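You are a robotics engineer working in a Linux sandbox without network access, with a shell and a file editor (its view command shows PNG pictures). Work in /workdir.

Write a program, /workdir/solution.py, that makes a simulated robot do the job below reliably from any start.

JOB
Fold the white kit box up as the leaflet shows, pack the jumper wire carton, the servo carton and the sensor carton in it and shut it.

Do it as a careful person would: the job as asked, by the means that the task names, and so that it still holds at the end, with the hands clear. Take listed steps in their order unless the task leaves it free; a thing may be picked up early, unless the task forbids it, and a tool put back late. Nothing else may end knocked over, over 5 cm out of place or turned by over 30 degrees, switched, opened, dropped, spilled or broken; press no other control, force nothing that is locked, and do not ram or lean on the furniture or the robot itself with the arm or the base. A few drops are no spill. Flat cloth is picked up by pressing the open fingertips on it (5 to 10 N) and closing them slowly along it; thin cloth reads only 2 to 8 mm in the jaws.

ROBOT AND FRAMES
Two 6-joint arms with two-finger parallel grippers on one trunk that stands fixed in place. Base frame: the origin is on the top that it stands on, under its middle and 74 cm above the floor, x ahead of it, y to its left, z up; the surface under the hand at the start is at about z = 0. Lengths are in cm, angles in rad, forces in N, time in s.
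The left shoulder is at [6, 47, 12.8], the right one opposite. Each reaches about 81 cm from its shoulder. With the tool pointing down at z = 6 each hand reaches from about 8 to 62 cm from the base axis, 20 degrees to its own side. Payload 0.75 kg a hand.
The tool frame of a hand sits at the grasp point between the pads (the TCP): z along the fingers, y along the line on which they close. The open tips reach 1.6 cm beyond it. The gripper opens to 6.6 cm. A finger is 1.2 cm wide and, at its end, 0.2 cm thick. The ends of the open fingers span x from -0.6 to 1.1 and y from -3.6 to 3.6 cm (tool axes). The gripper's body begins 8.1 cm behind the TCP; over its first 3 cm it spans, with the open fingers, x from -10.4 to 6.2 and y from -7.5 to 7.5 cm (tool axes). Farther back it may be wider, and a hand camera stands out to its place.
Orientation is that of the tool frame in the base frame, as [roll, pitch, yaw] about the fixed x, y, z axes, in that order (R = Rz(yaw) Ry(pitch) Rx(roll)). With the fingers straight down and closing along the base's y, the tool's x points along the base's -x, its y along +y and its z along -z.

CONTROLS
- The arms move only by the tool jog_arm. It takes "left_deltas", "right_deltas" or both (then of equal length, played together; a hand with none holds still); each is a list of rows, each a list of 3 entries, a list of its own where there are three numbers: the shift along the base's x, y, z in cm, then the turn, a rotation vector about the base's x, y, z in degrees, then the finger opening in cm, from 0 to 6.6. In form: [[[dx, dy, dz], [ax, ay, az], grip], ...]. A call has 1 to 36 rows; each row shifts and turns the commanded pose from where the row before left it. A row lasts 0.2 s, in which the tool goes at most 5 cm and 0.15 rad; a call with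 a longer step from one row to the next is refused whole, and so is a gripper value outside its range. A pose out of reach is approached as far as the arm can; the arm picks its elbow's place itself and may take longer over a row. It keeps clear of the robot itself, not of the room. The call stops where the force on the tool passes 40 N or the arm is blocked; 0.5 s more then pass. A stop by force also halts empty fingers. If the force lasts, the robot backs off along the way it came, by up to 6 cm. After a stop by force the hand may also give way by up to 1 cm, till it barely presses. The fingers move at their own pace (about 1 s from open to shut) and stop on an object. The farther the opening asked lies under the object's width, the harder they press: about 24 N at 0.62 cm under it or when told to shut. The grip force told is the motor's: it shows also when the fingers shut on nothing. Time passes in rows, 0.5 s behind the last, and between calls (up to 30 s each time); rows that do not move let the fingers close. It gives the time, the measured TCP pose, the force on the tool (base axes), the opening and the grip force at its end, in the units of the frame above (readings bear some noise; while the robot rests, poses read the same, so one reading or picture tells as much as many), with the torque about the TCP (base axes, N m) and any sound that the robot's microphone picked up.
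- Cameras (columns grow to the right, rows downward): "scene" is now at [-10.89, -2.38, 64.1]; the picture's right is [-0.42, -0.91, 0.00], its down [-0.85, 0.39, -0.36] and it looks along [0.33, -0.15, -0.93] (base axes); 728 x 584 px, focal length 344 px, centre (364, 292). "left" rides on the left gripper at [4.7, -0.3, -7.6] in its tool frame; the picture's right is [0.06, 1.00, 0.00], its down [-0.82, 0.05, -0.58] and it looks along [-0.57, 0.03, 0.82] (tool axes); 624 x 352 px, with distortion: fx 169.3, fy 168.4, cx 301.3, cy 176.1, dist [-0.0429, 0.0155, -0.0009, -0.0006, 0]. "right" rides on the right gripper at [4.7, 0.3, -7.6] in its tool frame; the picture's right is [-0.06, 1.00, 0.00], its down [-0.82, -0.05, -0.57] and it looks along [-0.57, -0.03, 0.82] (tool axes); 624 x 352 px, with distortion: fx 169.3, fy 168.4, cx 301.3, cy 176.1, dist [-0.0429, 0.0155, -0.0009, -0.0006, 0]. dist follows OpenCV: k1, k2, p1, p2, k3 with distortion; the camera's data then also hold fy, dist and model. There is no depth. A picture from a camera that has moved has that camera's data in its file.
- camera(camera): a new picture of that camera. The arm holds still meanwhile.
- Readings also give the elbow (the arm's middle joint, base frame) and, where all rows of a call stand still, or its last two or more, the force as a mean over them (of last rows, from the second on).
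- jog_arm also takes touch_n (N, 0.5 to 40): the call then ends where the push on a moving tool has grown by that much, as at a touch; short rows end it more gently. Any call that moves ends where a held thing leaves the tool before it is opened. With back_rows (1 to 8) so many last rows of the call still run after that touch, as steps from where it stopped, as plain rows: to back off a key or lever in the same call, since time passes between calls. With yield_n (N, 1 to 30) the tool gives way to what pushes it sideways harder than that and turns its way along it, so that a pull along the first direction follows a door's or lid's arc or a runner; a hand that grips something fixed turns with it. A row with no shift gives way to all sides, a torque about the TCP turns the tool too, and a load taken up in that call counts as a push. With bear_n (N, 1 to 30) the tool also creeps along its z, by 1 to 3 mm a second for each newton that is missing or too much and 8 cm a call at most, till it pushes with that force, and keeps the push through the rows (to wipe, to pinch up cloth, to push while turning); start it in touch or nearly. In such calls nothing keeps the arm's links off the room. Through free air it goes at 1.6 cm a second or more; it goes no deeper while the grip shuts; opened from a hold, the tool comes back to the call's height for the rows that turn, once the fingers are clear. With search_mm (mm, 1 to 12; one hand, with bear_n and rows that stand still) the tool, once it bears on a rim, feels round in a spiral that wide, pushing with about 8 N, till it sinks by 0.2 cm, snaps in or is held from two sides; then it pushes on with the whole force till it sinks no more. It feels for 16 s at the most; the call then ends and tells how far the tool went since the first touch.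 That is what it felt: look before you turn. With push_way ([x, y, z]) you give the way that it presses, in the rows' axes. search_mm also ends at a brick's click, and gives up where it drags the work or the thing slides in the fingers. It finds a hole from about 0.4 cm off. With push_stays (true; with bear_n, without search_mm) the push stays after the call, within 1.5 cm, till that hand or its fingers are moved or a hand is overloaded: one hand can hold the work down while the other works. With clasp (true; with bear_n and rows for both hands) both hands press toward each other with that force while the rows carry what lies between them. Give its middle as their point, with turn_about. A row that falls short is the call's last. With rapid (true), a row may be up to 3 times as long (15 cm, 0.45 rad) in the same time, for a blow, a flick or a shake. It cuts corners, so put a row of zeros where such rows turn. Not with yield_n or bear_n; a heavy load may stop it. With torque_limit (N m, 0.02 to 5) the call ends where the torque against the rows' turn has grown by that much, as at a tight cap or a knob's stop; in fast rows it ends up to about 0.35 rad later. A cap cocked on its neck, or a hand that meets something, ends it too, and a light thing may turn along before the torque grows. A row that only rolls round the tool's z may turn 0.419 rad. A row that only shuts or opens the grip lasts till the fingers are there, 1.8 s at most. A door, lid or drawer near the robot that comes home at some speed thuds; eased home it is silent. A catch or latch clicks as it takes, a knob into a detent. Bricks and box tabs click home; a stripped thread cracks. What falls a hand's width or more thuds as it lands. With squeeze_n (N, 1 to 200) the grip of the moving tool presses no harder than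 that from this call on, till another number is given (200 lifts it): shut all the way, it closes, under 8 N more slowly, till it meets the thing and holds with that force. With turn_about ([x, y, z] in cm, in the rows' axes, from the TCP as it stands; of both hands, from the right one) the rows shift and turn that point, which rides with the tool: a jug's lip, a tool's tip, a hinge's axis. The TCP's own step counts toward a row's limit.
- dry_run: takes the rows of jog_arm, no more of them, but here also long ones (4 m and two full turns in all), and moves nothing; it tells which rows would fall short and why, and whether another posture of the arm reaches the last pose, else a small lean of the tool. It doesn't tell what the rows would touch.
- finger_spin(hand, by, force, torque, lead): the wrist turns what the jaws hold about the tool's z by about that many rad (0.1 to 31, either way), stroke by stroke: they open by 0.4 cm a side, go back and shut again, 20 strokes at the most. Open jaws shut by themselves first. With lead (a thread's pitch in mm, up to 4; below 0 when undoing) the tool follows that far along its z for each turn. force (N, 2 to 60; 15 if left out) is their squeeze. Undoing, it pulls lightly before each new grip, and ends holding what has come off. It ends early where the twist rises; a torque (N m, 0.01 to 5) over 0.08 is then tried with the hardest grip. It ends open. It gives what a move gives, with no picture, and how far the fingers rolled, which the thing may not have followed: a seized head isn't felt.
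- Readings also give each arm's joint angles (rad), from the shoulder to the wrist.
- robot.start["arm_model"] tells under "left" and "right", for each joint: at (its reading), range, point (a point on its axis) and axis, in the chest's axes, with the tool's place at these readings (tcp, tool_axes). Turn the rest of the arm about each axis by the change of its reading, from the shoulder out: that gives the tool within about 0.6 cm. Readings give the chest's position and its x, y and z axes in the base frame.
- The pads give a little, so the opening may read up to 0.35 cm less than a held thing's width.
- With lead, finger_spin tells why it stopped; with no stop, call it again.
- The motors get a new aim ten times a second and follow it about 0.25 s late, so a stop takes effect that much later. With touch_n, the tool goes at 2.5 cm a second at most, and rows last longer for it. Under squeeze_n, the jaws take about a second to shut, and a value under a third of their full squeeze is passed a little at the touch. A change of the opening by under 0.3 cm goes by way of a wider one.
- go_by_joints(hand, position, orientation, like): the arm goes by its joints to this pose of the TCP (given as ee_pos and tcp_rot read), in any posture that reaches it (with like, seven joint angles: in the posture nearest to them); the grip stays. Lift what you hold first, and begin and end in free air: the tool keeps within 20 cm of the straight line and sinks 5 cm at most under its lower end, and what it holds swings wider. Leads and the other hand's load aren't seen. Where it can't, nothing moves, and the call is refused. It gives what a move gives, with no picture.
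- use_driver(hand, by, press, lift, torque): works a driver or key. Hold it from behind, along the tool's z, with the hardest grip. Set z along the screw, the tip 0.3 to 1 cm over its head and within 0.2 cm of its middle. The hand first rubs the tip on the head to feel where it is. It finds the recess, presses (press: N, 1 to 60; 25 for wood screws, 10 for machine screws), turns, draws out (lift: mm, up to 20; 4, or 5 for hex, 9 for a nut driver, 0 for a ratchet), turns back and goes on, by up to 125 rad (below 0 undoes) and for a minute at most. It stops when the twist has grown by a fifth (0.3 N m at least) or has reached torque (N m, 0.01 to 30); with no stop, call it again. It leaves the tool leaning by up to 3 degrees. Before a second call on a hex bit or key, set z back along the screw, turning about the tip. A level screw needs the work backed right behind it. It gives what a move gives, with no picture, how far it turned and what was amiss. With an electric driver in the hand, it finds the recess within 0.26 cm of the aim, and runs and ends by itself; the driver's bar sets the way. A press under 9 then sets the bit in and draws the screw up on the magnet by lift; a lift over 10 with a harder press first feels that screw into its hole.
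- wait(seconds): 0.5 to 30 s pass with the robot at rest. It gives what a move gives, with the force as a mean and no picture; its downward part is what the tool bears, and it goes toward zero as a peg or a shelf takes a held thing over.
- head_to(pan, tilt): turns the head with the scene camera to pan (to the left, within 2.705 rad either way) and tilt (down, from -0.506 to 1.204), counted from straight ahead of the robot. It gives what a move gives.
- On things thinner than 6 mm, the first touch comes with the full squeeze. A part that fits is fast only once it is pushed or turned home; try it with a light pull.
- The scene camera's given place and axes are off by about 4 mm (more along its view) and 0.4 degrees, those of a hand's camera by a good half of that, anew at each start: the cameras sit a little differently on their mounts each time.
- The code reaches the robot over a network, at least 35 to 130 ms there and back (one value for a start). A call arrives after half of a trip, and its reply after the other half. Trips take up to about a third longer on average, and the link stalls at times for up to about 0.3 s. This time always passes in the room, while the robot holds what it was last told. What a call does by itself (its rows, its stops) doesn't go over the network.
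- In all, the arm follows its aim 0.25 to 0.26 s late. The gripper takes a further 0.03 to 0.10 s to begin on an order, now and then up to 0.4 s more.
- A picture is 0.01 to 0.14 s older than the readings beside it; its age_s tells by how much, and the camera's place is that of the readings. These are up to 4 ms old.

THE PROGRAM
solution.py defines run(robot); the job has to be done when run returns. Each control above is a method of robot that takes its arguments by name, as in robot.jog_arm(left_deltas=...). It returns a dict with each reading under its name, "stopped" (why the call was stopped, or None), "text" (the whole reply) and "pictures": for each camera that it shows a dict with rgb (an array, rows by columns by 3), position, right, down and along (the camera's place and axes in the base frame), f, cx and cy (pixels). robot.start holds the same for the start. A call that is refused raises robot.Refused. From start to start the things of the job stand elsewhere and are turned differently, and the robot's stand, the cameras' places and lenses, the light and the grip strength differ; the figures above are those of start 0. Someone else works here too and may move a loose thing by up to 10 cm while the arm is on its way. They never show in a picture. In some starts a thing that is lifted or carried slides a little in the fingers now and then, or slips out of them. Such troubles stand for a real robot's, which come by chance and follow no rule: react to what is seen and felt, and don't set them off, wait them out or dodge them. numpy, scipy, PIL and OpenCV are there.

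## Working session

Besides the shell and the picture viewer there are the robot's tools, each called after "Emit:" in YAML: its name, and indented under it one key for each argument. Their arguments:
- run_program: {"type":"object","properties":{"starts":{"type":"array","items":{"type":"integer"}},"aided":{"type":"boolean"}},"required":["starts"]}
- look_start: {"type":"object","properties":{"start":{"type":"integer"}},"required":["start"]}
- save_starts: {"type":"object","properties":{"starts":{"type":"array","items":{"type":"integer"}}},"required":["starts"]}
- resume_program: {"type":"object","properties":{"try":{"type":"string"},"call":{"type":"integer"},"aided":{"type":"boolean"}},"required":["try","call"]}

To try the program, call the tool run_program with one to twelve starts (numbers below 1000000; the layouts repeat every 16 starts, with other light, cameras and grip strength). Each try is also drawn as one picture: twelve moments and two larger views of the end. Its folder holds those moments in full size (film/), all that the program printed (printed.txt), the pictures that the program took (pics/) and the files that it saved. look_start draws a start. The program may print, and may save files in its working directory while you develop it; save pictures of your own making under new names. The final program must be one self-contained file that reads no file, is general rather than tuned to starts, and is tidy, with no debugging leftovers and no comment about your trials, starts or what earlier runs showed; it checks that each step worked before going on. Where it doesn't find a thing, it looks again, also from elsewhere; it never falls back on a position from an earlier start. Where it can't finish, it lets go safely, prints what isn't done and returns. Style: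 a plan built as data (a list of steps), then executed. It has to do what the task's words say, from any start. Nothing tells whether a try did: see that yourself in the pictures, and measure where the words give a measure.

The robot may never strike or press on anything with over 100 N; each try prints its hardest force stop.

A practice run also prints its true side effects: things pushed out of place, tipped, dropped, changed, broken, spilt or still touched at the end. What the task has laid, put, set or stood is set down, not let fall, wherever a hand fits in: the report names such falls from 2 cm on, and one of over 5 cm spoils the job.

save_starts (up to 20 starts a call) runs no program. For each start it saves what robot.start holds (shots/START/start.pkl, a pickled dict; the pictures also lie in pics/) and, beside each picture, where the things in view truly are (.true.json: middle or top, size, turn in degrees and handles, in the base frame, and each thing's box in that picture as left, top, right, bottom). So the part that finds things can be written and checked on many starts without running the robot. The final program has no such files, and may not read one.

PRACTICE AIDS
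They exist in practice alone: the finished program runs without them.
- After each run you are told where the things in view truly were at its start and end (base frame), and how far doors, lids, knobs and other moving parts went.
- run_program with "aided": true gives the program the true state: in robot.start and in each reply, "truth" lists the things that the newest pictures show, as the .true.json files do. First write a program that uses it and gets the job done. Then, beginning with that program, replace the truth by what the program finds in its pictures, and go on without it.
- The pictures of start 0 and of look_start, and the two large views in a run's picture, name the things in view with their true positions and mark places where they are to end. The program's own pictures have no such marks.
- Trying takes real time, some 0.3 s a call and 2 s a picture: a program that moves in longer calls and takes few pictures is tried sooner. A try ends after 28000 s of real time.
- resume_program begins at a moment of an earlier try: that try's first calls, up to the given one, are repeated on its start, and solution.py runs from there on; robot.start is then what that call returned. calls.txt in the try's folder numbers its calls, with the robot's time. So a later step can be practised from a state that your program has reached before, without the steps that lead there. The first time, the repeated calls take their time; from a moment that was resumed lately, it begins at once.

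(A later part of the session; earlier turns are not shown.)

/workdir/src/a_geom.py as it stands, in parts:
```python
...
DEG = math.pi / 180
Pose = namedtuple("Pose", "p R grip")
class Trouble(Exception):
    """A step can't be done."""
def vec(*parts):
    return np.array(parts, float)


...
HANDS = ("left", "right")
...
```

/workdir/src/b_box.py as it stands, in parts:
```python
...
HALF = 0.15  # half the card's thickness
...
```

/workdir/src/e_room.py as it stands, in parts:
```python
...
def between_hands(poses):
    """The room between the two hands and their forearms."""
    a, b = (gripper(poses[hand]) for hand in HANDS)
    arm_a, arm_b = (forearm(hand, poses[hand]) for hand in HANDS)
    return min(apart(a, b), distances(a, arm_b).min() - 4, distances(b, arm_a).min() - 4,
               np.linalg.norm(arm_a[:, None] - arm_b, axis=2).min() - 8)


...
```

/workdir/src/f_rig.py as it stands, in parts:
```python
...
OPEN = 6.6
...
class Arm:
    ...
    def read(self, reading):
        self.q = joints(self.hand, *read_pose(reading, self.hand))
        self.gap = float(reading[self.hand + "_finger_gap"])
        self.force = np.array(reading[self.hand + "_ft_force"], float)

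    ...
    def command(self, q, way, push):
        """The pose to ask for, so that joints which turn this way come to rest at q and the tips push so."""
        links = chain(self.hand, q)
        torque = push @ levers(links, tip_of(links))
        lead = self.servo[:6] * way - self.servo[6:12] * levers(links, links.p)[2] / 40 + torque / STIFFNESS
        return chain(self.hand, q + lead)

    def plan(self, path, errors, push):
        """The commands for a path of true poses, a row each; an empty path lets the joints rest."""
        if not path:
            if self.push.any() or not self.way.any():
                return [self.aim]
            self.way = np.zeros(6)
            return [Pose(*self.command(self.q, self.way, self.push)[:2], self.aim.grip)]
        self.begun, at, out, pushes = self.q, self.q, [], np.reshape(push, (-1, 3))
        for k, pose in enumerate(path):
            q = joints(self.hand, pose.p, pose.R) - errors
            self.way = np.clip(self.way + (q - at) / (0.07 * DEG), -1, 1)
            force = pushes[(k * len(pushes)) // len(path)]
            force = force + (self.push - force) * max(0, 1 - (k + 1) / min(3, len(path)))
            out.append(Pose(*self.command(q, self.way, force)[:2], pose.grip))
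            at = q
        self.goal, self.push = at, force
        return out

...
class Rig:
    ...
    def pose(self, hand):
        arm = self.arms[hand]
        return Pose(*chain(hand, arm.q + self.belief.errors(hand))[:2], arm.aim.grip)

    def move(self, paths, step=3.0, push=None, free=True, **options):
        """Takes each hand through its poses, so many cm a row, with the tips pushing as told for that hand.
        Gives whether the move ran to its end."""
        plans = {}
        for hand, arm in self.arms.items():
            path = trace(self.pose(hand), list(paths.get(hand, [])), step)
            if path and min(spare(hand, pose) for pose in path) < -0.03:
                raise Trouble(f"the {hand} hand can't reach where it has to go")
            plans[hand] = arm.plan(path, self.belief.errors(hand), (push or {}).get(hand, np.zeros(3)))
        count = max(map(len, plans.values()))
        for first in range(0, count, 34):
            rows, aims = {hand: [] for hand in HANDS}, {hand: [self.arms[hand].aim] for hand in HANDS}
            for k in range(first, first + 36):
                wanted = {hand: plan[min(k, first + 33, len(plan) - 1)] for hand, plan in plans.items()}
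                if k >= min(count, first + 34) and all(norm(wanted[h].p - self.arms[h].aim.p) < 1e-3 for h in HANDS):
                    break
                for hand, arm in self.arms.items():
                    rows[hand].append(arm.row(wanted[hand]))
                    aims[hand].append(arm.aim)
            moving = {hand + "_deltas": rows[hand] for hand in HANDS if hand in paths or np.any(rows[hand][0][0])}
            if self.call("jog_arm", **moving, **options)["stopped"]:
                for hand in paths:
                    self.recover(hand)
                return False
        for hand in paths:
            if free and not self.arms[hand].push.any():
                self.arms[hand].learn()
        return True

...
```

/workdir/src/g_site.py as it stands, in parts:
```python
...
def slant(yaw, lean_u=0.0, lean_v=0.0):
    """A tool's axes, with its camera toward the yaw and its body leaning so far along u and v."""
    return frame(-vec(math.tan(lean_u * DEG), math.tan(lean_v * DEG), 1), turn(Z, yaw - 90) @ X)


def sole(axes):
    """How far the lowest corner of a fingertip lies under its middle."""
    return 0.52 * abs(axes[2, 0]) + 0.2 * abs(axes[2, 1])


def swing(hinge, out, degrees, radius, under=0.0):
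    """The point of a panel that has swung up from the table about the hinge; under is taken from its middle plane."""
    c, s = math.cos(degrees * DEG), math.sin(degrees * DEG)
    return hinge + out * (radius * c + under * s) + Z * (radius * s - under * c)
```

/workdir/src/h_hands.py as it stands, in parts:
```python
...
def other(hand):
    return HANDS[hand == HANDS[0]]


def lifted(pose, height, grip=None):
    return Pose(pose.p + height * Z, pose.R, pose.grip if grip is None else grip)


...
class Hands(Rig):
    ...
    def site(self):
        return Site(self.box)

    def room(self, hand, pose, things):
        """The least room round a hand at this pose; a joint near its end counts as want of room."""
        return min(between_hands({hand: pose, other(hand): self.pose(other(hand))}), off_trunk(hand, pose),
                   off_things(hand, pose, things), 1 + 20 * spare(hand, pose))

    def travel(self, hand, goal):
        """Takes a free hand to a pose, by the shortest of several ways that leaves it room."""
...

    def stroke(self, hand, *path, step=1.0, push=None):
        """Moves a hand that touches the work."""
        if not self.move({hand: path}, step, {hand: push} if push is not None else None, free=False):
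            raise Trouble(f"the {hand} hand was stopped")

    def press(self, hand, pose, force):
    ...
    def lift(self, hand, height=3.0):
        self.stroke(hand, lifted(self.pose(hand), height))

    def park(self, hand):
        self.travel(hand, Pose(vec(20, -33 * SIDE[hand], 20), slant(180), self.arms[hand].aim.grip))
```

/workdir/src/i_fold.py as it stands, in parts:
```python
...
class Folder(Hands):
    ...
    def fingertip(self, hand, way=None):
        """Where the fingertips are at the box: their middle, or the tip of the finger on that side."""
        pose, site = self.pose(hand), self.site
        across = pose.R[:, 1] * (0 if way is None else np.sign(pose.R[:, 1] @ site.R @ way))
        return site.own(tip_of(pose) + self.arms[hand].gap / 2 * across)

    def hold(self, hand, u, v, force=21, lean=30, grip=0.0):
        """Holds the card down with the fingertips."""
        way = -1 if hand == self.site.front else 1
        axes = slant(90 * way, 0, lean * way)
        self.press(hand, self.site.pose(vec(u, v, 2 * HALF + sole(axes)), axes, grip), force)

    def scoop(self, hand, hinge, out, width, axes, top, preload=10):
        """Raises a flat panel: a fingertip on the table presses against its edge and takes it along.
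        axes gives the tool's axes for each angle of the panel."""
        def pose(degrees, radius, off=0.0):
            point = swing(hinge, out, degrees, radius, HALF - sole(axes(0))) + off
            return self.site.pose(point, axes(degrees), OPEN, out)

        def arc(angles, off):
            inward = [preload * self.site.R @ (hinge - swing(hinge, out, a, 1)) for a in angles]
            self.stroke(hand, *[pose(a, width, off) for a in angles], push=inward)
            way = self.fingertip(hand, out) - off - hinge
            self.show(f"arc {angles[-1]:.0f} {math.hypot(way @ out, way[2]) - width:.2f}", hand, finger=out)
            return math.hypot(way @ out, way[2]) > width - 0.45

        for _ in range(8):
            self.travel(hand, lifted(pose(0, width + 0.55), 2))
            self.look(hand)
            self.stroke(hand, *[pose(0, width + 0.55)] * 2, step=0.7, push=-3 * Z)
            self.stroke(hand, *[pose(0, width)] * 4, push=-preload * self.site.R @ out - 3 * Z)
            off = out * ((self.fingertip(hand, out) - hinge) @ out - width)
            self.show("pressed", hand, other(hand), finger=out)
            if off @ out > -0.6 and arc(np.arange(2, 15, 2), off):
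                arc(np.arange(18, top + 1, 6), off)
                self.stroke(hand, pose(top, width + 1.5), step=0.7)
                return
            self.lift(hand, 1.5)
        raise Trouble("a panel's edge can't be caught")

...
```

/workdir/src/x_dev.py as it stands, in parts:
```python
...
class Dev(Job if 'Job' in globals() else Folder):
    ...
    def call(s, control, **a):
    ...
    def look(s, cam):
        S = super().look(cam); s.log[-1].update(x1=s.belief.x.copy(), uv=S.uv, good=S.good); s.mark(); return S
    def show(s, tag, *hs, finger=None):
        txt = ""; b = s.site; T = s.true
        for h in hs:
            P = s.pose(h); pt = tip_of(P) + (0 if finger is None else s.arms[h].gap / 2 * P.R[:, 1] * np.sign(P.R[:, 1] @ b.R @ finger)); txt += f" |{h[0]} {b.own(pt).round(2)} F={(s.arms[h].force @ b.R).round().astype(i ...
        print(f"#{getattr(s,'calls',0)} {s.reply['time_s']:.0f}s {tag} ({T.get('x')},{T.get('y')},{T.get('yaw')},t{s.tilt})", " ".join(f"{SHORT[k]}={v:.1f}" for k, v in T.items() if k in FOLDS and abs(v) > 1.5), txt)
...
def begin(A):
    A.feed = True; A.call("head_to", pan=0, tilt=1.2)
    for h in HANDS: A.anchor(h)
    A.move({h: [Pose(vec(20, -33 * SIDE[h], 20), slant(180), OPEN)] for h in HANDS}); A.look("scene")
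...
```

```bash
cd /workdir && ./last
```

```text
== /workdir/runs/023_start13
#8 15s hold (18.3,14.7,-1.0,t0)   |r [-4.62 -0.01  0.02] F=[-1 -4 21] g=0.0
#12 23s pressed (18.3,14.7,-1.0,t0)   |l [14.13  0.09  0.  ] F=[13 -4  0] g=6.6 |r [-4.63 -0.01  0.02] F=[-1  3 24] g=0.0
#13 25s arc 14 -0.00 (18.0,14.8,-1.0,t0) S+=8.2  |l [14.09 -0.08  0.76] F=[ 9  2 -9] g=6.6
   ! 26.8 ['stopped in row 4 (right hand): the force on the tool passed its limit at 40 N (the readings are from after the stop); the commanded pose is now the me']
tion.py", line 1010, in run
    try: experiment(A)
  File "solution.py", line 1022, in experiment
    A.fold_side(s, rest)
  File "solution.py", line 915, in fold_side
    self.scoop(site.back, hinge, out, 5.11, lambda a: slant(90, s * (6 + 0.22 * a), 0.15 * a), 90)
  File "solution.py", line 904, in scoop
    arc(np.arange(18, top + 1, 6), off)
  File "solution.py", line 891, in arc
    self.stroke(hand, *[pose(a, width, off) for a in angles], push=inward)
  File "solution.py", line 848, in stroke
    raise Trouble(f"the {hand} hand was stopped")
<run_path>.Trouble: the left hand was stopped
```

```bash
cd /workdir && tail -4 runs/023_start13/calls.txt | cut -c1-900; ls runs/023_start13 runs/023_start13/film
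```

```text
11 21.8 s jog_arm
12 23.3 s jog_arm
13 25.3 s jog_arm
14 26.8 s jog_arm
runs/023_start13:
calls.txt
film
film.png
log.pkl
out.txt
pics
printed.txt
solution.py
state.pkl

runs/023_start13/film:
00_0s.png
01_5s.png
02_5s.png
03_6s.png
04_6s.png
05_12s.png
06_12s.png
07_20s.png
08_20s.png
09_25s.png
10_25s.png
11_27s.png
```

View /workdir/runs/023_start13/film.png

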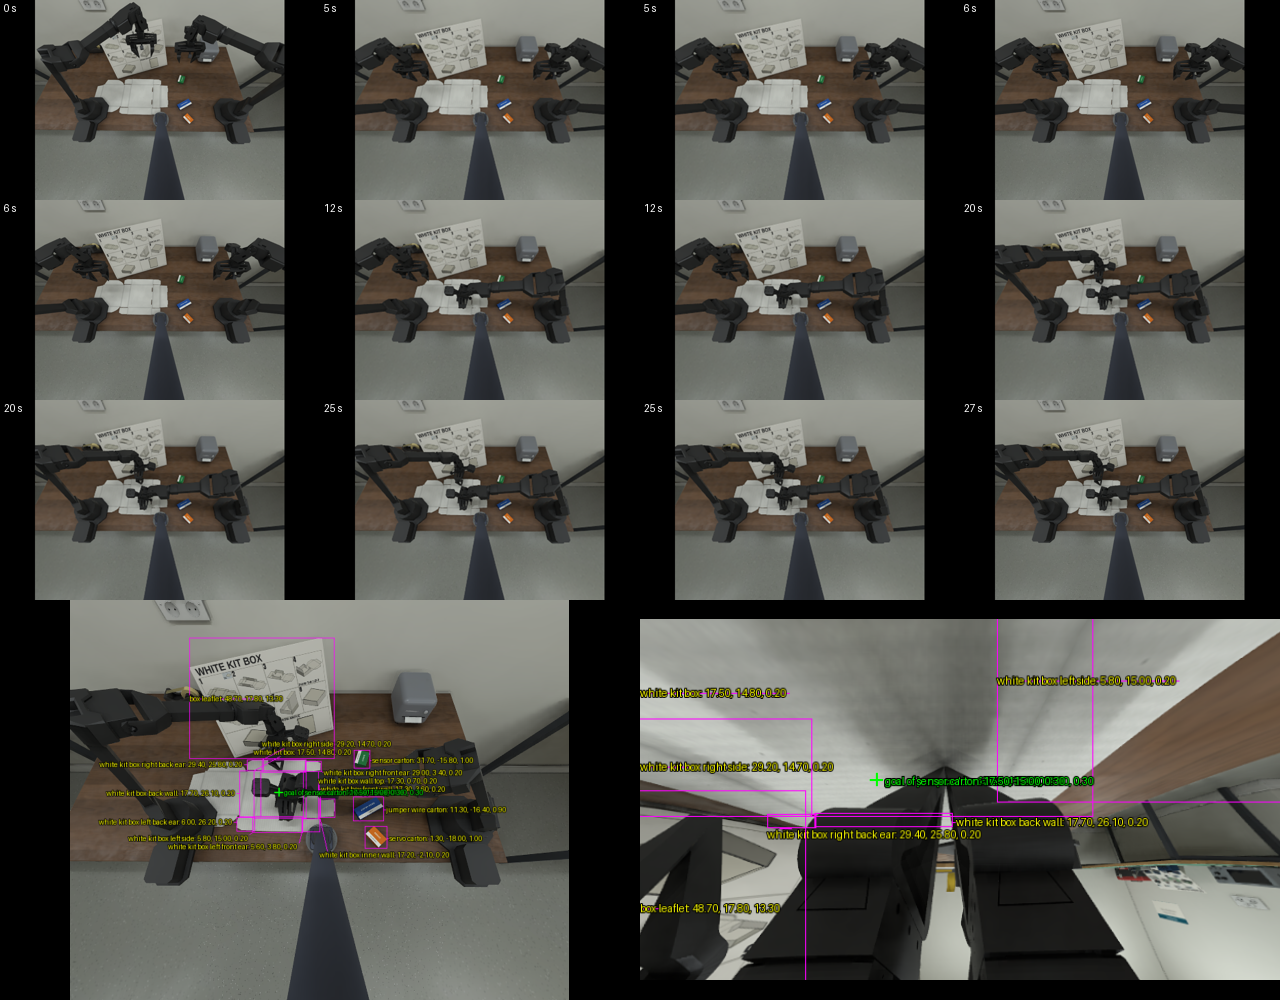

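```bash
cd /workdir && cat > exp/e8.py <<'E'
def experiment(A):
    S = A.site; F, L = S.front, S.back; s = 1; out = X
    hinge = vec(9.15, 0, HALF); axes = lambda a: slant(90, s * (6 + 0.22 * a), 0.15 * a)
    for a in (14, 18, 22, 26, 30, 34, 38, 44):
        P = A.site.pose(swing(hinge, out, a, 5.0, HALF - sole(axes(0))), axes(a), OPEN, out)
        A.stroke(L, P, push=10 * A.site.R @ (hinge - swing(hinge, out, a, 1)))
        A.show(f"{a} room {between_hands({h: A.pose(h) for h in HANDS}):.1f}", L, F, finger=out)
E
./mk e8
```

```text
(no output)
```

Emit:
resume_program:
  try: "023_start13"
  call: 13
  aided: true

```text
start 13: the program ran to its end; ended at 33 s after 8 calls; force stops 0; side effects: pack box is still touched; picture: runs/024_start13/film.png
truly, at the start (base frame, cm): white kit box middle [18.2, 14.4, 0.2], turned -1.0 degrees; jumper wire carton middle [11.3, -16.4, 0.9], turned -61.0 degrees; white kit box inside top [18.2, 14.6, 0.3], turned -1.0 degrees; servo carton middle [1.3, -18.0, 1.0], turned -139.0 degrees; sensor carton middle [31.7, -15.8, 1.0], turned 161.0 degrees; box leaflet middle [48.7, 17.8, 13.3], turned -70.0 degrees; white kit box right side middle [29.9, 14.3, 0.2], turned to 0.0 degrees (shut 90.0, open 0.0); white kit box right front ear middle [29.8, 3.0, 0.2], turned to -0.0 degrees (shut 90.0, open 0.0); white kit box inner wall middle [18.0, -2.5, 0.2], turned to -0.0 degrees (shut 90.0, open 0.0); white kit box right back ear middle [30.1, 25.5, 0.2], turned to 0.0 degrees (shut 90.0, open 0.0); white kit box front wall middle [18.1, 3.2, 0.2], turned to -0.0 degrees (shut 90.0, open 0.0); white kit box wall top middle [18.0, 0.3, 0.2], turned to -0.0 degrees (shut 90.0, open 0.0);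 white kit box back wall middle [18.4, 25.7, 0.2], turned to -0.0 degrees (shut 90.0, open 0.0); label printer power button middle [48.1, -40.2, 8.3], slid to -0.0 (shut 0.0, open 0.2); white kit box right lid wing middle [29.2, 36.6, 0.2], turned to 0.0 degrees (shut 90.0, open 0.0); white kit box left side middle [6.5, 14.6, 0.2], turned to 0.0 degrees (shut 90.0, open 0.0)
truly, at the end (base frame, cm): white kit box middle [17.1, 15.2, 0.2], turned 2.0 degrees; jumper wire carton middle [11.3, -16.4, 0.9], turned -61.0 degrees; white kit box inside top [17.1, 15.3, 0.3], turned 2.0 degrees; servo carton middle [1.3, -18.0, 1.0], turned -139.0 degrees; sensor carton middle [31.7, -15.8, 1.0], turned 161.0 degrees; white kit box right side middle [28.8, 15.5, 0.4], turned to 4.8 degrees (shut 90.0, open 0.0); white kit box left side middle [5.4, 14.8, 0.2], turned to 0.1 degrees (shut 90.0, open 0.0); white kit box back wall middle [16.7, 26.4, 0.2], turned to 0.1 degrees (shut 90.0, open 0.0); white kit box right back ear middle [28.4, 26.7, 0.4], turned to 0.1 degrees (shut 90.0, open 0.0); white kit box right front ear middle [29.1, 4.3, 0.4], turned to 0.0 degrees (shut 90.0, open 0.0); white kit box left back ear middle [5.0, 26.0, 0.2], turned to 0.1 degrees (shut 90.0, open 0.0); white kit box front wall middle [17.4, 3.9, 0.2], turned to 0.1 degrees (shut 90.0, open 0.0); white kit box left front ear middle [5.7, 3.6, 0.2], turned to 0.0 degrees (shut 90.0, open 0.0); white kit box wall top middle [17.5, 1.1, 0.2], turned to -0.0 degrees (shut 90.0, open 0.0); white kit box inner wall middle [17.6, -1.8, 0.2], turned to -0.0 degrees (shut 90.0, open 0.0); box leaflet middle [48.7, 17.8, 13.3], turned -70.0 degrees
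truly, parts that move: white kit box right side turns from 90 (shut) to 0 (open) degrees: 0 at the start, 0 to 23.1 on the way, 4.8 at the end; white kit box right front ear turns from 90 (shut) to 0 (open) degrees: -0 at the start, -0 to -0 on the way, 0 at the end; white kit box inner wall turns from 90 (shut) to 0 (open) degrees: -0 at the start, -0 to -0 on the way, -0 at the end; white kit box right back ear turns from 90 (shut) to 0 (open) degrees: 0 at the start, 0 to 0.1 on the way, 0.1 at the end; white kit box front wall turns from 90 (shut) to 0 (open) degrees: -0 at the start, -0 to 0.1 on the way, 0.1 at the end; white kit box wall top turns from 90 (shut) to 0 (open) degrees: -0 at the start, -0 to -0 on the way, -0 at the end; white kit box back wall turns from 90 (shut) to 0 (open) degrees: -0 at the start, -0 to 0.1 on the way, 0.1 at the end; label printer power button slides from 0 (shut) to 2 (open) mm: -0 at the start, -0 to -0 on the way, -0 at the end
```

```bash
cd /workdir && ./last
```

```text
== /workdir/runs/024_start13
resumed 25.3 25.3
#14 26s 14 room 2.0 (17.8,14.9,-1.0,t0) S+=8.5  |l [14.12  0.06  0.78] F=[ 21 -11  -3] g=6.6 |r [-4.53 -0.11  0.  ] F=[-1  3 22] g=0.0
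#15 27s 18 room 2.1 (17.6,14.9,0.0,t0) S+=10.5  |l [14.04 -0.04  0.97] F=[ 20 -12  -6] g=6.6 |r [-4.57  0.01  0.  ] F=[-3  2 23] g=0.0
#16 28s 22 room 2.4 (17.3,15.0,1.0,t0) S+=13.8  |l [14.01 -0.06  1.29] F=[ 22 -12  -5] g=6.6 |r [-4.54  0.02 -0.01] F=[-4 -1 20] g=0.0
#17 29s 26 room 2.6 (17.1,15.1,1.0,t0) S+=17.7  |l [13.94  0.11  1.58] F=[ 20 -10  -5] g=6.6 |r [-4.5  -0.05  0.01] F=[-6 -2 21] g=0.0
#18 30s 30 room 2.8 (17.1,15.2,2.0,t0) S+=23.1  |l [13.73 -0.08  2.06] F=[ 19 -12  -4] g=6.6 |r [-4.58 -0.05  0.01] F=[-4 -1 22] g=0.0
#19 31s 34 room 1.4 (17.1,15.2,2.0,t0) S+=4.8  |l [12.09 -0.08  1.97] F=[  8 -10  -5] g=6.6 |r [-4.58 -0.05  0.01] F=[-4 -2 23] g=0.0
#20 32s 38 room 1.3 (17.1,15.2,2.0,t0) S+=4.8  |l [12.07 -0.05  2.39] F=[ 1 -2 -7] g=6.6 |r [-4.57 -0.05  0.01] F=[-6 -2 21] g=0.0
#21 33s 44 room 1.3 (17.1,15.2,2.0,t0) S+=4.8  |l [11.96 -0.14  2.81] F=[ 5 -7 -6] g=6.6 |r [-4.57 -0.05  0.01] F=[-5 -2 22] g=0.0
```

```bash
cd /workdir && python3 - <<'E'
s=open('/workdir/src/i_fold.py').read()
s=s[:s.index("    def scoop(")]+'''    def scoop(self, hand, hinge, out, width, axes, top=39, preload=8):
        """Lifts a flat panel till it stays ajar: a fingertip on the table presses against its edge and takes it along.
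        axes gives the tool's axes for a lean away from the hinge."""
        def pose(degrees, radius, off=0.0):
            point = swing(hinge, out, degrees, radius, HALF - sole(axes(6))) + off
            return self.site.pose(point, axes(6 - 0.3 * degrees), OPEN, out)

        angles = np.r_[2:12:2, 12:top + 1:3]
        for _ in range(8):
            self.travel(hand, lifted(pose(0, width + 0.55), 2))
            self.look(hand)
            self.stroke(hand, *[pose(0, width + 0.55)] * 2, step=0.7, push=-3 * Z)
            self.stroke(hand, *[pose(0, width)] * 4, push=-preload * self.site.R @ out - 3 * Z)
            off = out * ((self.fingertip(hand, out) - hinge) @ out - width)
            self.show("pressed", hand, finger=out)
            if off @ out > -0.6:
                self.stroke(hand, *[pose(a, width, off) for a in angles],
                            push=[preload * self.site.R @ (hinge - swing(hinge, out, a, 1)) for a in angles])
            way = self.fingertip(hand, out) - off - hinge
            self.show(f"arc {math.hypot(way @ out, way[2]) - width:.2f}", hand, other(hand), finger=out)
            self.stroke(hand, pose(top, width + 1.2), step=0.7)
            if off @ out > -0.6 and math.hypot(way @ out, way[2]) > width - 0.45:
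                return
        raise Trouble("a panel's edge can't be caught")

    def bend(self, hand, hinge, out, width, axes, top, rest=0):
        """Reaches under a panel that stands ajar and bends it over."""
        def pose(degrees, radius):
            return self.site.pose(swing(hinge, out, degrees, radius, 0.1), axes, 3.0, out)

        self.stroke(hand, pose(40, width + 1.5), pose(20, width + 1.2), pose(5, width + 1), step=1.5)
        self.show("ajar", hand, finger=out)
        self.stroke(hand, *[pose(a, width - 0.9) for a in np.linspace(5, top, 20)])
        self.show("over", hand, finger=out)
        for k in range(rest): self.call("wait", seconds=30)
        self.stroke(hand, *[pose(a, width - 0.9) for a in np.linspace(top - 10, 55, 6)], pose(55, width + 1.5), step=2)
        self.show("off", hand, finger=out)

    def fold_side(self, s, rest=0):
        site, out = self.site, s * X
        self.hold(site.front, -5.8 * s, 0.5)
        hinge = vec(9.15 * s, self.fingertip(site.front)[1], HALF)
        self.scoop(site.back, hinge, out, 5.11, lambda lean: slant(90, s * lean, 8))
        self.bend(site.back, hinge, out, 5.11, slant(90, 26 * s, 14), 140, rest)
'''
open('/workdir/src/i_fold.py','w').write(s)
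E
./mk e6
```

```text
(no output)
```

Emit:
run_program:
  starts: [13,7]
  aided: true

```text
start 13: the program ran to its end; ended at 250 s after 78 calls; force stops 0; side effects: pack box is still touched; picture: runs/025_start13/film.png
truly, at the start (base frame, cm): white kit box middle [18.2, 14.4, 0.2], turned -1.0 degrees; jumper wire carton middle [11.3, -16.4, 0.9], turned -61.0 degrees; white kit box inside top [18.2, 14.6, 0.3], turned -1.0 degrees; servo carton middle [1.3, -18.0, 1.0], turned -139.0 degrees; sensor carton middle [31.7, -15.8, 1.0], turned 161.0 degrees; box leaflet middle [48.7, 17.8, 13.3], turned -70.0 degrees; white kit box right side middle [29.9, 14.3, 0.2], turned to 0.0 degrees (shut 90.0, open 0.0); white kit box right front ear middle [29.8, 3.0, 0.2], turned to -0.0 degrees (shut 90.0, open 0.0); white kit box inner wall middle [18.0, -2.5, 0.2], turned to -0.0 degrees (shut 90.0, open 0.0); white kit box right back ear middle [30.1, 25.5, 0.2], turned to 0.0 degrees (shut 90.0, open 0.0); white kit box front wall middle [18.1, 3.2, 0.2], turned to -0.0 degrees (shut 90.0, open 0.0); white kit box wall top middle [18.0, 0.3, 0.2], turned to -0.0 degrees (shut 90.0, open 0.0); white kit box back wall middle [18.4, 25.7, 0.2], turned to -0.0 degrees (shut 90.0, open 0.0); label printer power button middle [48.1, -40.2, 8.3], slid to -0.0 (shut 0.0, open 0.2); white kit box right lid wing middle [29.2, 36.6, 0.2], turned to 0.0 degrees (shut 90.0, open 0.0); white kit box left side middle [6.5, 14.6, 0.2], turned to 0.0 degrees (shut 90.0, open 0.0)
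truly, at the end (base frame, cm): white kit box middle [18.3, 14.9, 0.2], turned -2.0 degrees; jumper wire carton middle [11.3, -16.4, 0.9], turned -61.0 degrees; white kit box inside top [18.3, 15.1, 0.3], turned -2.0 degrees; servo carton middle [1.3, -18.0, 1.0], turned -139.0 degrees; sensor carton middle [31.7, -15.8, 1.0], turned 161.0 degrees; white kit box right side middle [27.9, 14.7, 2.7], turned to 81.1 degrees (shut 90.0, open 0.0); white kit box left side middle [6.6, 15.3, 0.2], turned to 0.0 degrees (shut 90.0, open 0.0); white kit box right back ear middle [28.2, 25.9, 2.7], turned to -0.9 degrees (shut 90.0, open 0.0); white kit box left back ear middle [7.0, 26.4, 0.2], turned to 0.1 degrees (shut 90.0, open 0.0); white kit box back wall middle [18.6, 26.2, 0.2], turned to 0.1 degrees (shut 90.0, open 0.0); white kit box right front ear middle [27.6, 3.4, 2.7], turned to -0.9 degrees (shut 90.0, open 0.0); white kit box left front ear middle [6.3, 4.0, 0.2], turned to -0.0 degrees (shut 90.0, open 0.0); white kit box front wall middle [18.0, 3.7, 0.2], turned to 0.0 degrees (shut 90.0, open 0.0); white kit box wall top middle [17.9, 0.8, 0.2], turned to -0.0 degrees (shut 90.0, open 0.0); white kit box inner wall middle [17.9, -2.0, 0.2], turned to -0.0 degrees (shut 90.0, open 0.0); white kit box lid middle [18.9, 36.9, 0.2], turned to -0.1 degrees (shut 90.0, open 0.0)
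truly, parts that move: white kit box right side turns from 90 (shut) to 0 (open) degrees: 0 at the start, 0 to 136.4 on the way, 81.1 at the end; white kit box right front ear turns from 90 (shut) to 0 (open) degrees: -0 at the start, -4.3 to -0 on the way, -0.9 at the end; white kit box inner wall turns from 90 (shut) to 0 (open) degrees: -0 at the start, -0 to -0 on the way, -0 at the end; white kit box right back ear turns from 90 (shut) to 0 (open) degrees: 0 at the start, -4.3 to 0 on the way, -0.9 at the end; white kit box front wall turns from 90 (shut) to 0 (open) degrees: -0 at the start, -0 to -0 on the way, 0 at the end; white kit box wall top turns from 90 (shut) to 0 (open) degrees: -0 at the start, -0 to -0 on the way, -0 at the end; white kit box back wall turns from 90 (shut) to 0 (open) degrees: -0 at the start, -0 to 0.1 on the way, 0.1 at the end; label printer power button slides from 0 (shut) to 2 (open) mm: -0 at the start, -0 to -0 on the way, -0 at the end

start 7: the program ran to its end; ended at 302 s after 55 calls; force stops 0; side effects: none; picture: runs/025_start7/film.png
truly, at the start (base frame, cm): white kit box middle [17.9, 11.6, 0.2], turned 4.0 degrees; jumper wire carton middle [17.7, -15.2, 0.9], turned -75.0 degrees; white kit box inside top [17.9, 11.8, 0.3], turned 4.0 degrees; servo carton middle [28.2, -17.9, 1.0], turned 138.0 degrees; sensor carton middle [1.0, -11.7, 1.0], turned 171.0 degrees; white kit box right side middle [29.6, 12.4, 0.2], turned to 0.0 degrees (shut 90.0, open 0.0); box leaflet middle [52.1, 13.6, 13.3], turned -103.0 degrees; white kit box right front ear middle [30.4, 1.2, 0.2], turned to -0.0 degrees (shut 90.0, open 0.0); white kit box right back ear middle [28.9, 23.5, 0.2],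 turned to 0.0 degrees (shut 90.0, open 0.0); white kit box front wall middle [18.7, 0.4, 0.2], turned to -0.0 degrees (shut 90.0, open 0.0); white kit box wall top middle [18.9, -2.5, 0.2], turned to -0.0 degrees (shut 90.0, open 0.0); white kit box inner wall middle [19.1, -5.3, 0.2], turned to -0.0 degrees (shut 90.0, open 0.0); white kit box back wall middle [17.2, 22.8, 0.2], turned to -0.0 degrees (shut 90.0, open 0.0); white kit box right lid wing middle [27.1, 34.5, 0.2], turned to 0.0 degrees (shut 90.0, open 0.0); white kit box left side middle [6.2, 10.8, 0.2], turned to 0.0 degrees (shut 90.0, open 0.0); white kit box left front ear middle [7.0, -0.4, 0.2], turned to -0.0 degrees (shut 90.0, open 0.0)
truly, at the end (base frame, cm): white kit box middle [17.7, 12.9, 0.2], turned 5.0 degrees; jumper wire carton middle [17.7, -15.2, 0.9], turned -75.0 degrees; white kit box inside top [17.7, 13.1, 0.3], turned 5.0 degrees; servo carton middle [28.2, -17.9, 1.0], turned 138.0 degrees; sensor carton middle [1.0, -11.7, 1.0], turned 171.0 degrees; white kit box lid middle [16.0, 34.7, 0.2], turned to -0.0 degrees (shut 90.0, open 0.0); white kit box right back ear middle [26.3, 24.8, 2.7], turned to -0.7 degrees (shut 90.0, open 0.0); white kit box right lid wing middle [26.6, 35.9, 0.2], turned to 0.0 degrees (shut 90.0, open 0.0); white kit box back wall middle [16.8, 24.1, 0.2], turned to 0.0 degrees (shut 90.0, open 0.0); white kit box lid flap middle [15.1, 45.0, 0.2], turned to 0.0 degrees (shut 90.0, open 0.0); white kit box left back ear middle [6.8, 23.2, 2.5], turned to -0.9 degrees (shut 90.0, open 0.0); white kit box left lid wing middle [5.3, 34.2, 0.2], turned to 0.1 degrees (shut 90.0, open 0.0); white kit box right side middle [27.2, 13.7, 2.7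], turned to 82.3 degrees (shut 90.0, open 0.0); white kit box left side middle [7.7, 12.1, 2.5], turned to 68.6 degrees (shut 90.0, open 0.0); white kit box inner wall middle [19.1, -4.0, 0.2], turned to 0.0 degrees (shut 90.0, open 0.0); white kit box right front ear middle [28.2, 2.4, 2.7], turned to -0.7 degrees (shut 90.0, open 0.0)
truly, parts that move: white kit box right side turns from 90 (shut) to 0 (open) degrees: 0 at the start, 0 to 138.4 on the way, 82.3 at the end; white kit box right front ear turns from 90 (shut) to 0 (open) degrees: -0 at the start, -7.9 to -0 on the way, -0.7 at the end; white kit box right back ear turns from 90 (shut) to 0 (open) degrees: 0 at the start, -7.8 to 0 on the way, -0.7 at the end; white kit box front wall turns from 90 (shut) to 0 (open) degrees: -0 at the start, -0 to 0.2 on the way, 0 at the end; white kit box wall top turns from 90 (shut) to 0 (open) degrees: -0 at the start, -0 to -0 on the way, 0 at the end; white kit box inner wall turns from 90 (shut) to 0 (open) degrees: -0 at the start, -0 to -0 on the way, 0 at the end; white kit box back wall turns from 90 (shut) to 0 (open) degrees: -0 at the start, -0 to 0.1 on the way, 0 at the end; white kit box right lid wing turns from 90 (shut) to 0 (open) degrees: 0 at the start, 0 to 0 on the way, 0 at the end
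```

```bash
cd /workdir && ./last
```

```text
== /workdir/runs/025_start13
#12 23s pressed (18.3,14.7,-1.0,t0)   |l [14.17 -0.01  0.14] F=[16 -9  1] g=6.6
#13 27s arc 0.11 (17.8,14.9,0.0,t0) S+=29.1  |l [13.66 -0.13  2.62] F=[ 17 -11  -2] g=6.6 |r [-5.92 -0.02  0.01] F=[-3 -2 19] g=0.0
#15 30s ajar (17.8,14.9,0.0,t0) S+=8.5  |l [15.17 -0.17  0.91] F=[ 0 -4  9] g=3.0
#16 35s over (17.8,14.9,0.0,t0) S+=135.7 fe+=-1.8 be+=-1.8  |l [6.45 0.17 3.05] F=[14 -6  5] g=3.0
#20 130s off (17.7,15.0,0.0,t0) S+=81.2  |l [12.99  0.09  5.63] F=[-7  4 -2] g=3.0
#23 133s later (17.7,15.0,0.0,t0) S+=81.2 
#24 139s later (17.7,15.0,0.0,t0) S+=81.2 
#25 160s later (17.7,15.0,0.0,t0) S+=81.2 
#27 166s free (17.8,14.8,0.0,t0) S+=81.2 
#34 178s pressed (17.8,14.9,0.0,t0) S+=81.2  |l [-14.21   0.37   0.06] F=[-8 -7  7] g=6.6
#35 182s arc -0.72 (18.0,14.8,0.0,t0) S+=81.2  |l [-12.59   0.51   2.81] F=[ -1   1 -10] g=6.6 |r [5.91 0.3  0.21] F=[ -3 -10  16] g=0.0
#40 188s pressed (18.0,14.8,0.0,t0) S+=81.2  |l [-14.15   0.27   0.06] F=[ -9 -11   1] g=6.6
#41 191s arc -0.87 (18.1,14.8,0.0,t0) S+=81.2  |l [-12.39   0.55   2.74] F=[-1  0 -9] g=6.6 |r [5.84 0.31 0.18] F=[-1 -6 18] g=0.0
#46 197s pressed (18.1,14.8,0.0,t0) S+=81.1  |l [-14.34   0.34   0.07] F=[-8 11  8] g=6.6
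#47 201s arc -0.89 (18.1,14.8,0.0,t0) S+=81.1  |l [-12.53   0.58   2.78] F=[-1  0 -8] g=6.6 |r [5.84 0.33 0.18] F=[ 0 -3 18] g=0.0
#52 207s pressed (18.1,14.8,0.0,t0) S+=81.1  |l [-14.23   0.35   0.08] F=[-9  7 12] g=6.6
#53 211s arc -0.88 (18.1,14.9,0.0,t0) S+=81.1  |l [-12.4    0.44   2.83] F=[ 0 -1 -8] g=6.6 |r [5.87 0.23 0.18] F=[ 1 -1 18] g=0.0
#58 217s pressed (18.1,14.9,0.0,t0) S+=81.1  |l [-14.5    0.43   0.12] F=[-11   9  13] g=6.6
#59 220s arc -0.93 (18.1,14.9,0.0,t0) S+=81.1  |l [-12.63   0.68   2.79] F=[-1  2 -9] g=6.6 |r [5.85 0.24 0.18] F=[ 1 -2 19] g=0.0
#64 226s pressed (18.1,14.9,0.0,t0) S+=81.1  |l [-14.44   0.39   0.08] F=[-10  13  12] g=6.6
#65 230s arc -0.94 (18.1,14.9,0.0,t0) S+=81.1  |l [-12.61   0.65   2.72] F=[-1  0 -9] g=6.6 |r [5.85 0.26 0.18] F=[ 0 -2 19] g=0.0
#70 236s pressed (18.1,14.9,0.0,t0) S+=81.1  |l [-14.39   0.44   0.08] F=[-11  10  12] g=6.6
#71 239s arc -0.78 (18.3,14.9,-1.0,t0) S+=81.1  |l [-12.8    0.56   2.67] F=[-1  0 -9] g=6.6 |r [5.78 0.36 0.18] F=[ 1 -1 18] g=0.0
#76 245s pressed (18.3,14.9,-1.0,t0) S+=81.1  |l [-14.49   0.44   0.09] F=[-13  13  12] g=6.6
#77 249s arc -0.92 (18.3,14.9,-2.0,t0) S+=81.1  |l [-12.72   0.47   2.67] F=[-1  0 -9] g=6.6 |r [5.85 0.44 0.17] F=[ 1  0 17] g=0.0
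Traceback (most recent call last):
  File "solution.py", line 1009, in run
    try: experiment(A)
  File "solution.py", line 1021, in experiment
    A.fold_side(s, rest)
  File "solution.py", line 924, in fold_side
    self.scoop(site.back, hinge, out, 5.11, lambda lean: slant(90, s * lean, 8))
  File "solution.py", line 905, in scoop
    raise Trouble("a panel's edge can't be caught")
<run_path>.Trouble: a panel's edge can't be caught

== /workdir/runs/025_start7
#12 22s pressed (18.0,12.1,4.0,t0)   |l [14.65  0.37  0.32] F=[17 -6 10] g=6.6
#13 26s arc -0.20 (17.6,12.3,5.0,t0) S+=22.4  |l [13.97  0.41  2.26] F=[16 -9 -4] g=6.6 |r [-6.04  0.25  1.33] F=[-2 -6 18] g=0.0
#15 29s ajar (17.5,12.4,5.0,t0) S+=5.0  |l [15.33  0.34  0.49] F=[ 2 -2  5] g=3.0
#16 34s over (17.4,12.5,6.0,t0) S+=136.7 fe+=-2.9 be+=-2.9  |l [6.54 0.15 3.04] F=[12 -6  8] g=3.0
#20 128s off (17.3,12.5,6.0,t0) S+=82.4  |l [13.09  0.21  5.48] F=[-4  2 -6] g=3.0
#23 132s later (17.4,12.5,6.0,t0) S+=82.4 
#24 137s later (17.4,12.5,6.0,t0) S+=82.4 
#25 158s later (17.4,12.6,6.0,t0) S+=82.4 
#27 164s free (17.4,12.4,6.0,t0) S+=82.4 
#33 175s pressed (17.5,12.8,6.0,t0) S+=82.3  |l [-14.13   0.27   0.02] F=[-11  -8   0] g=6.6
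#34 178s arc -0.92 (17.8,12.9,5.0,t0) S+=82.3 S-=5.4  |l [-12.42   0.19   2.6 ] F=[ 0  1 -8] g=6.6 |r [5.71 0.29 1.3 ] F=[ 0 -2 21] g=0.0
#39 184s pressed (17.8,12.9,5.0,t0) S+=82.3 S-=5.4  |l [-14.36   0.26   0.03] F=[-9 11  9] g=6.6
#40 188s arc -0.41 (17.8,13.0,5.0,t0) S+=82.3 S-=37.7  |l [-13.22   0.35   2.67] F=[-8 -1 -8] g=6.6 |r [5.74 0.23 1.34] F=[ 3 -2 20] g=0.0
#42 192s ajar (17.8,13.0,5.0,t0) S+=82.3 S-=14.1  |l [-15.35   0.14   0.57] F=[-1 -2  6] g=3.0
#43 197s over (17.8,13.0,5.0,t0) S+=82.3 S-=136.1 fe-=-2.0 be-=-2.0  |l [-6.35  0.12  2.96] F=[-8  2 11] g=3.0
#44 199s off (17.8,13.0,5.0,t0) S+=82.3 S-=68.7  |l [-13.03   0.34   5.27] F=[ 0  1 -7] g=3.0
#47 203s later (17.8,13.0,5.0,t0) S+=82.3 S-=68.7 
#48 208s later (17.8,13.0,5.0,t0) S+=82.3 S-=68.7 
#49 229s later (17.8,13.0,5.0,t0) S+=82.3 S-=68.6 
#51 235s free (17.7,12.9,5.0,t0) S+=82.3 S-=68.6 
#54 272s later (17.7,12.9,5.0,t0) S+=82.3 S-=68.6 
#55 302s later (17.7,12.9,5.0,t0) S+=82.3 S-=68.6 
```

```bash
cd /workdir
python3 - <<'E'
s=open('/workdir/src/f_rig.py').read()
s=s.replace('''    def plan(self, path, errors, push):
        """The commands for a path of true poses, a row each; an empty path lets the joints rest."""''','''    def plan(self, path, errors, push, lead):
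        """The commands for a path of true poses, a row each; an empty path lets the joints rest.
        The push and the share of the trail that is given in advance may be lists, spread over the path."""''')
s=s.replace("self.begun, at, out, pushes = self.q, self.q, [], np.reshape(push, (-1, 3))","self.begun, at, out, pushes, leads = self.q, self.q, [], np.reshape(push, (-1, 3)), np.ravel(lead)")
s=s.replace("out.append(Pose(*self.command(q, self.way, force)[:2], pose.grip))","out.append(Pose(*self.command(q, self.way * leads[k * len(leads) // len(path)], force)[:2], pose.grip))").replace("pushes[(k * len(pushes)) // len(path)]","pushes[k * len(pushes) // len(path)]")
s=s.replace("push=None, free=True, **options","push=None, lead=1.0, free=True, **options").replace(".get(hand, np.zeros(3)))",".get(hand, np.zeros(3)), lead)")
open('/workdir/src/f_rig.py','w').write(s)
s=open('/workdir/src/h_hands.py').read()
s=s.replace("step=1.0, push=None):","step=1.0, push=None, lead=1.0):").replace("if push is not None else None, free=False)","if push is not None else None, lead, free=False)")
s=s.replace('''        """Moves a hand that touches the work."""
''','''        """Moves a hand that touches the work."""
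        if min(self.room(hand, pose, self.obstacles) for pose in path) < 0.2:
            raise Trouble(f"the {hand} hand has no room for its work")
''')
open('/workdir/src/h_hands.py','w').write(s)
s=open('/workdir/src/i_fold.py').read()
s=s[:s.index("    def scoop(")]+'''    def scoop(self, hand, hinge, out, width, axes, preload=8):
        """Lifts a flat panel till it stays ajar: a fingertip on the table presses against its edge and takes it along.
        axes gives the tool's axes for a lean away from the hinge."""
        def pose(degrees, radius, off=0.0):
            point = swing(hinge, out, degrees, radius, HALF - sole(axes(6))) + off
            return self.site.pose(point, axes(6 - 0.25 * degrees), OPEN, out)

        angles = np.r_[0.3:2:0.3, 3:12:2, 13:47:3]
        for _ in range(8):
            self.travel(hand, lifted(pose(0, width + 0.55), 2))
            self.look(hand)
            self.stroke(hand, *[pose(0, width + 0.55)] * 2, step=0.7, push=-3 * Z)
            self.stroke(hand, *[pose(0, width)] * 4, push=-preload * self.site.R @ out - 2 * Z, lead=0)
            off = out * min(0, (self.fingertip(hand, out) - hinge) @ out - width)
            self.show("pressed", hand, finger=out)
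            if off @ out > -0.6:
                self.stroke(hand, *[pose(a, width, off) for a in angles], lead=np.minimum(1, angles / 2),
                            push=[preload * self.site.R @ (hinge - swing(hinge, out, a, 1)) for a in angles])
            way = self.fingertip(hand, out) - off - hinge
            self.show(f"arc {math.hypot(way @ out, way[2]) - width:.2f}", hand, finger=out)
            self.stroke(hand, pose(angles[-1], width + 1.2), step=0.7)
            if off @ out > -0.6 and math.hypot(way @ out, way[2]) > width - 0.45:
                return
        raise Trouble("a panel's edge can't be caught")

    def bend(self, hand, hinge, out, width, axes, top, seconds):
        """Reaches under a panel that stands ajar and holds it bent over."""
        def pose(degrees, radius):
            return self.site.pose(swing(hinge, out, degrees, radius, 0.1), axes, 3.0, out)

        self.stroke(hand, pose(40, width + 1.5), pose(20, width + 1.2), pose(5, width + 1), step=1.5)
        self.stroke(hand, *[pose(a, width - 0.9) for a in np.linspace(5, top, 20)])
        self.show("over", hand, finger=out)
        self.call("wait", seconds=seconds)
        back = 0.45 * top
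        self.stroke(hand, *[pose(a, width - 0.9) for a in np.linspace(top - 10, back, 6)], pose(back, width + 1.5), step=2)
        self.show("off")

    def fold_side(self, s):
        site, out = self.site, s * X
        self.hold(site.front, -5.8 * s, 0.5)
        hinge = vec(9.15 * s, self.fingertip(site.front)[1], HALF)
        self.scoop(site.back, hinge, out, 5.11, lambda lean: slant(90, s * lean, 8))
        self.bend(site.back, hinge, out, 5.11, slant(90, 26 * s, 14), 140, 30)
        self.park(site.back)
        self.lift(site.front, 5)

    def fold_ear(self, hand, s, end, top):
        """One finger leads the ear round its crease and pinches it to the side, which the other finger backs."""
        axes, hinge = slant(90 * end, 0, 12 * end), vec(9.5 * s, 8.31 * end, 2.6)

        def pose(degrees, grip=3.8):
            point = hinge + 3.3 * vec(-s * math.sin(degrees * DEG), end * math.cos(degrees * DEG), 0)
            return self.site.pose(point, axes, grip, -s * X)

        def pinch(degrees):
            return pose(degrees, 0.35 + 3.3 * math.sin(degrees * DEG))

        self.travel(hand, lifted(pose(-50), 4))
        self.look(hand)
        self.stroke(hand, pose(-50), *map(pose, range(-30, 111, 15)), step=1.2)
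        self.show("110", hand, finger=-s * X)
        self.stroke(hand, *map(pinch, (125, 137, 147, 156, top, top, top)))
        self.show("pinched", hand, finger=-s * X)
        self.stroke(hand, *map(pinch, (147, 125)), pose(100), pose(70), pose(50), lifted(pose(50), 4), step=1.5)
        self.show("off")
'''
open('/workdir/src/i_fold.py','w').write(s)
E
cat > exp/e6.py <<'E'
def experiment(A):
    begin(A); S = A.site; F, L = S.front, S.back
    for s in (1, -1): A.fold_side(s)
    A.hold(F, 0, -2.5, force=14); A.show("hold", F)
    for s, top in ((1, 165), (-1, 172)): A.fold_ear(L, s, 1, top)
    A.lift(F, 5); A.park(F); A.hold(L, 0, 3, force=14); A.show("hold", L)
    for s, top in ((1, 165), (-1, 172)): A.fold_ear(F, s, -1, top)
    A.park(F); A.look("scene"); A.show("done")
E
./mk e6
```

```text
(no output)
```

Emit:
run_program:
  starts: [13]
  aided: true

```text
start 13: the program ran to its end; ended at 111 s after 57 calls; force stops 0; side effects: pack box is still touched; picture: runs/026_start13/film.png
truly, at the start (base frame, cm): white kit box middle [18.2, 14.4, 0.2], turned -1.0 degrees; jumper wire carton middle [11.3, -16.4, 0.9], turned -61.0 degrees; white kit box inside top [18.2, 14.6, 0.3], turned -1.0 degrees; servo carton middle [1.3, -18.0, 1.0], turned -139.0 degrees; sensor carton middle [31.7, -15.8, 1.0], turned 161.0 degrees; box leaflet middle [48.7, 17.8, 13.3], turned -70.0 degrees; white kit box right side middle [29.9, 14.3, 0.2], turned to 0.0 degrees (shut 90.0, open 0.0); white kit box right front ear middle [29.8, 3.0, 0.2], turned to -0.0 degrees (shut 90.0, open 0.0); white kit box inner wall middle [18.0, -2.5, 0.2], turned to -0.0 degrees (shut 90.0, open 0.0); white kit box right back ear middle [30.1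, 25.5, 0.2], turned to 0.0 degrees (shut 90.0, open 0.0); white kit box front wall middle [18.1, 3.2, 0.2], turned to -0.0 degrees (shut 90.0, open 0.0); white kit box wall top middle [18.0, 0.3, 0.2], turned to -0.0 degrees (shut 90.0, open 0.0); white kit box back wall middle [18.4, 25.7, 0.2], turned to -0.0 degrees (shut 90.0, open 0.0); label printer power button middle [48.1, -40.2, 8.3], slid to -0.0 (shut 0.0, open 0.2); white kit box right lid wing middle [29.2, 36.6, 0.2], turned to 0.0 degrees (shut 90.0, open 0.0); white kit box left side middle [6.5, 14.6, 0.2], turned to 0.0 degrees (shut 90.0, open 0.0)
truly, at the end (base frame, cm): white kit box middle [17.9, 15.0, 0.2], turned 1.0 degrees; jumper wire carton middle [11.3, -16.4, 0.9], turned -61.0 degrees; white kit box inside top [17.9, 15.2, 0.3], turned 1.0 degrees; servo carton middle [1.3, -18.0, 1.0], turned -139.0 degrees; sensor carton middle [31.7, -15.8, 1.0], turned 161.0 degrees; white kit box right side middle [29.3, 15.1, 1.4], turned to 30.0 degrees (shut 90.0, open 0.0); white kit box left side middle [6.2, 14.9, 0.2], turned to 0.4 degrees (shut 90.0, open 0.0); white kit box right front ear middle [29.4, 3.9, 1.4], turned to -0.0 degrees (shut 90.0, open 0.0); white kit box right back ear middle [29.1, 26.3, 1.4], turned to 0.0 degrees (shut 90.0, open 0.0); white kit box left back ear middle [6.1, 26.0, 0.2], turned to 0.1 degrees (shut 90.0, open 0.0); white kit box left front ear middle [6.3, 3.6, 0.2], turned to 0.0 degrees (shut 90.0, open 0.0); white kit box back wall middle [17.8, 26.2, 0.2], turned to 0.1 degrees (shut 90.0, open 0.0); white kit box front wall middle [18.0, 3.8, 0.2], turned to 0.0 degrees (shut 90.0, open 0.0); white kit box wall top middle [18.1, 0.9, 0.2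], turned to -0.0 degrees (shut 90.0, open 0.0); white kit box inner wall middle [18.1, -2.0, 0.2], turned to -0.0 degrees (shut 90.0, open 0.0); box leaflet middle [48.7, 17.8, 13.3], turned -70.0 degrees
truly, parts that move: white kit box right side turns from 90 (shut) to 0 (open) degrees: 0 at the start, 0 to 57.8 on the way, 30 at the end; white kit box right front ear turns from 90 (shut) to 0 (open) degrees: -0 at the start, -0 to -0 on the way, -0 at the end; white kit box inner wall turns from 90 (shut) to 0 (open) degrees: -0 at the start, -0 to -0 on the way, -0 at the end; white kit box right back ear turns from 90 (shut) to 0 (open) degrees: 0 at the start, 0 to 0.1 on the way, 0 at the end; white kit box front wall turns from 90 (shut) to 0 (open) degrees: -0 at the start, -0 to -0 on the way, 0 at the end; white kit box wall top turns from 90 (shut) to 0 (open) degrees: -0 at the start, -0 to -0 on the way, -0 at the end; white kit box back wall turns from 90 (shut) to 0 (open) degrees: -0 at the start, -0 to 0.2 on the way, 0.1 at the end; label printer power button slides from 0 (shut) to 2 (open) mm: -0 at the start, -0 to -0 on the way, -0 at the end
```

```bash
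cd /workdir && ./last
```

```text
== /workdir/runs/026_start13
#13 24s pressed (18.3,14.8,-1.0,t0)   |l [14.32 -0.02  0.11] F=[13 -2  5] g=6.6
#14 29s arc -1.10 (17.9,14.9,0.0,t0) S+=10.3  |l [12.2  -0.24  2.76] F=[  8 -12  -2] g=6.6
#19 35s pressed (17.9,14.9,0.0,t0) S+=10.3  |l [14.41 -0.05  0.11] F=[13 -4  5] g=6.6
#20 40s arc -0.61 (17.9,15.0,1.0,t0) S+=50.1  |l [12.53 -0.32  3.12] F=[ 14 -12  -2] g=6.6
#25 46s pressed (17.9,15.0,1.0,t0) S+=21.3  |l [14.55  0.05  0.14] F=[13 -1  5] g=6.6
#26 52s arc -1.21 (17.9,15.0,1.0,t0) S+=55.1  |l [12.1   0.04  2.69] F=[ 11 -12  -5] g=6.6
#31 58s pressed (17.9,15.0,1.0,t0) S+=24.9  |l [14.23 -0.1   0.14] F=[9 1 4] g=6.6
#32 63s arc -1.29 (17.9,15.0,1.0,t0) S+=56.2  |l [12.05  0.09  2.61] F=[ 11 -12  -5] g=6.6
#37 69s pressed (17.9,15.0,1.0,t0) S+=26.9  |l [14.57 -0.05  0.14] F=[12 -1  5] g=6.6
#38 74s arc -1.29 (17.9,15.0,1.0,t0) S+=56.5  |l [12.06  0.13  2.63] F=[ 11 -12  -5] g=6.6
#43 81s pressed (17.9,15.0,1.0,t0) S+=28.4  |l [14.56  0.03  0.12] F=[13 -3  2] g=6.6
#44 86s arc -1.25 (17.9,15.0,1.0,t0) S+=56.7  |l [12.07  0.18  2.67] F=[ 11 -12  -5] g=6.6
#49 93s pressed (17.9,15.0,1.0,t0) S+=29.1  |l [14.55  0.12  0.15] F=[13 -2  7] g=6.6
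#50 98s arc -1.32 (17.9,15.0,1.0,t0) S+=57.8  |l [11.98  0.19  2.67] F=[ 11 -12  -4] g=6.6
#55 105s pressed (17.9,15.0,1.0,t0) S+=29.9  |l [14.53  0.15  0.18] F=[10  0  6] g=6.6
#56 110s arc -1.31 (17.9,15.0,1.0,t0) S+=56.2  |l [12.09  0.22  2.55] F=[ 10 -12  -4] g=6.6
Traceback (most recent call last):
  File "solution.py", line 1034, in run
    try: experiment(A)
  File "solution.py", line 1045, in experiment
    for s in (1, -1): A.fold_side(s)
  File "solution.py", line 927, in fold_side
    self.scoop(site.back, hinge, out, 5.11, lambda lean: slant(90, s * lean, 8))
  File "solution.py", line 908, in scoop
    raise Trouble("a panel's edge can't be caught")
<run_path>.Trouble: a panel's edge can't be caught
```

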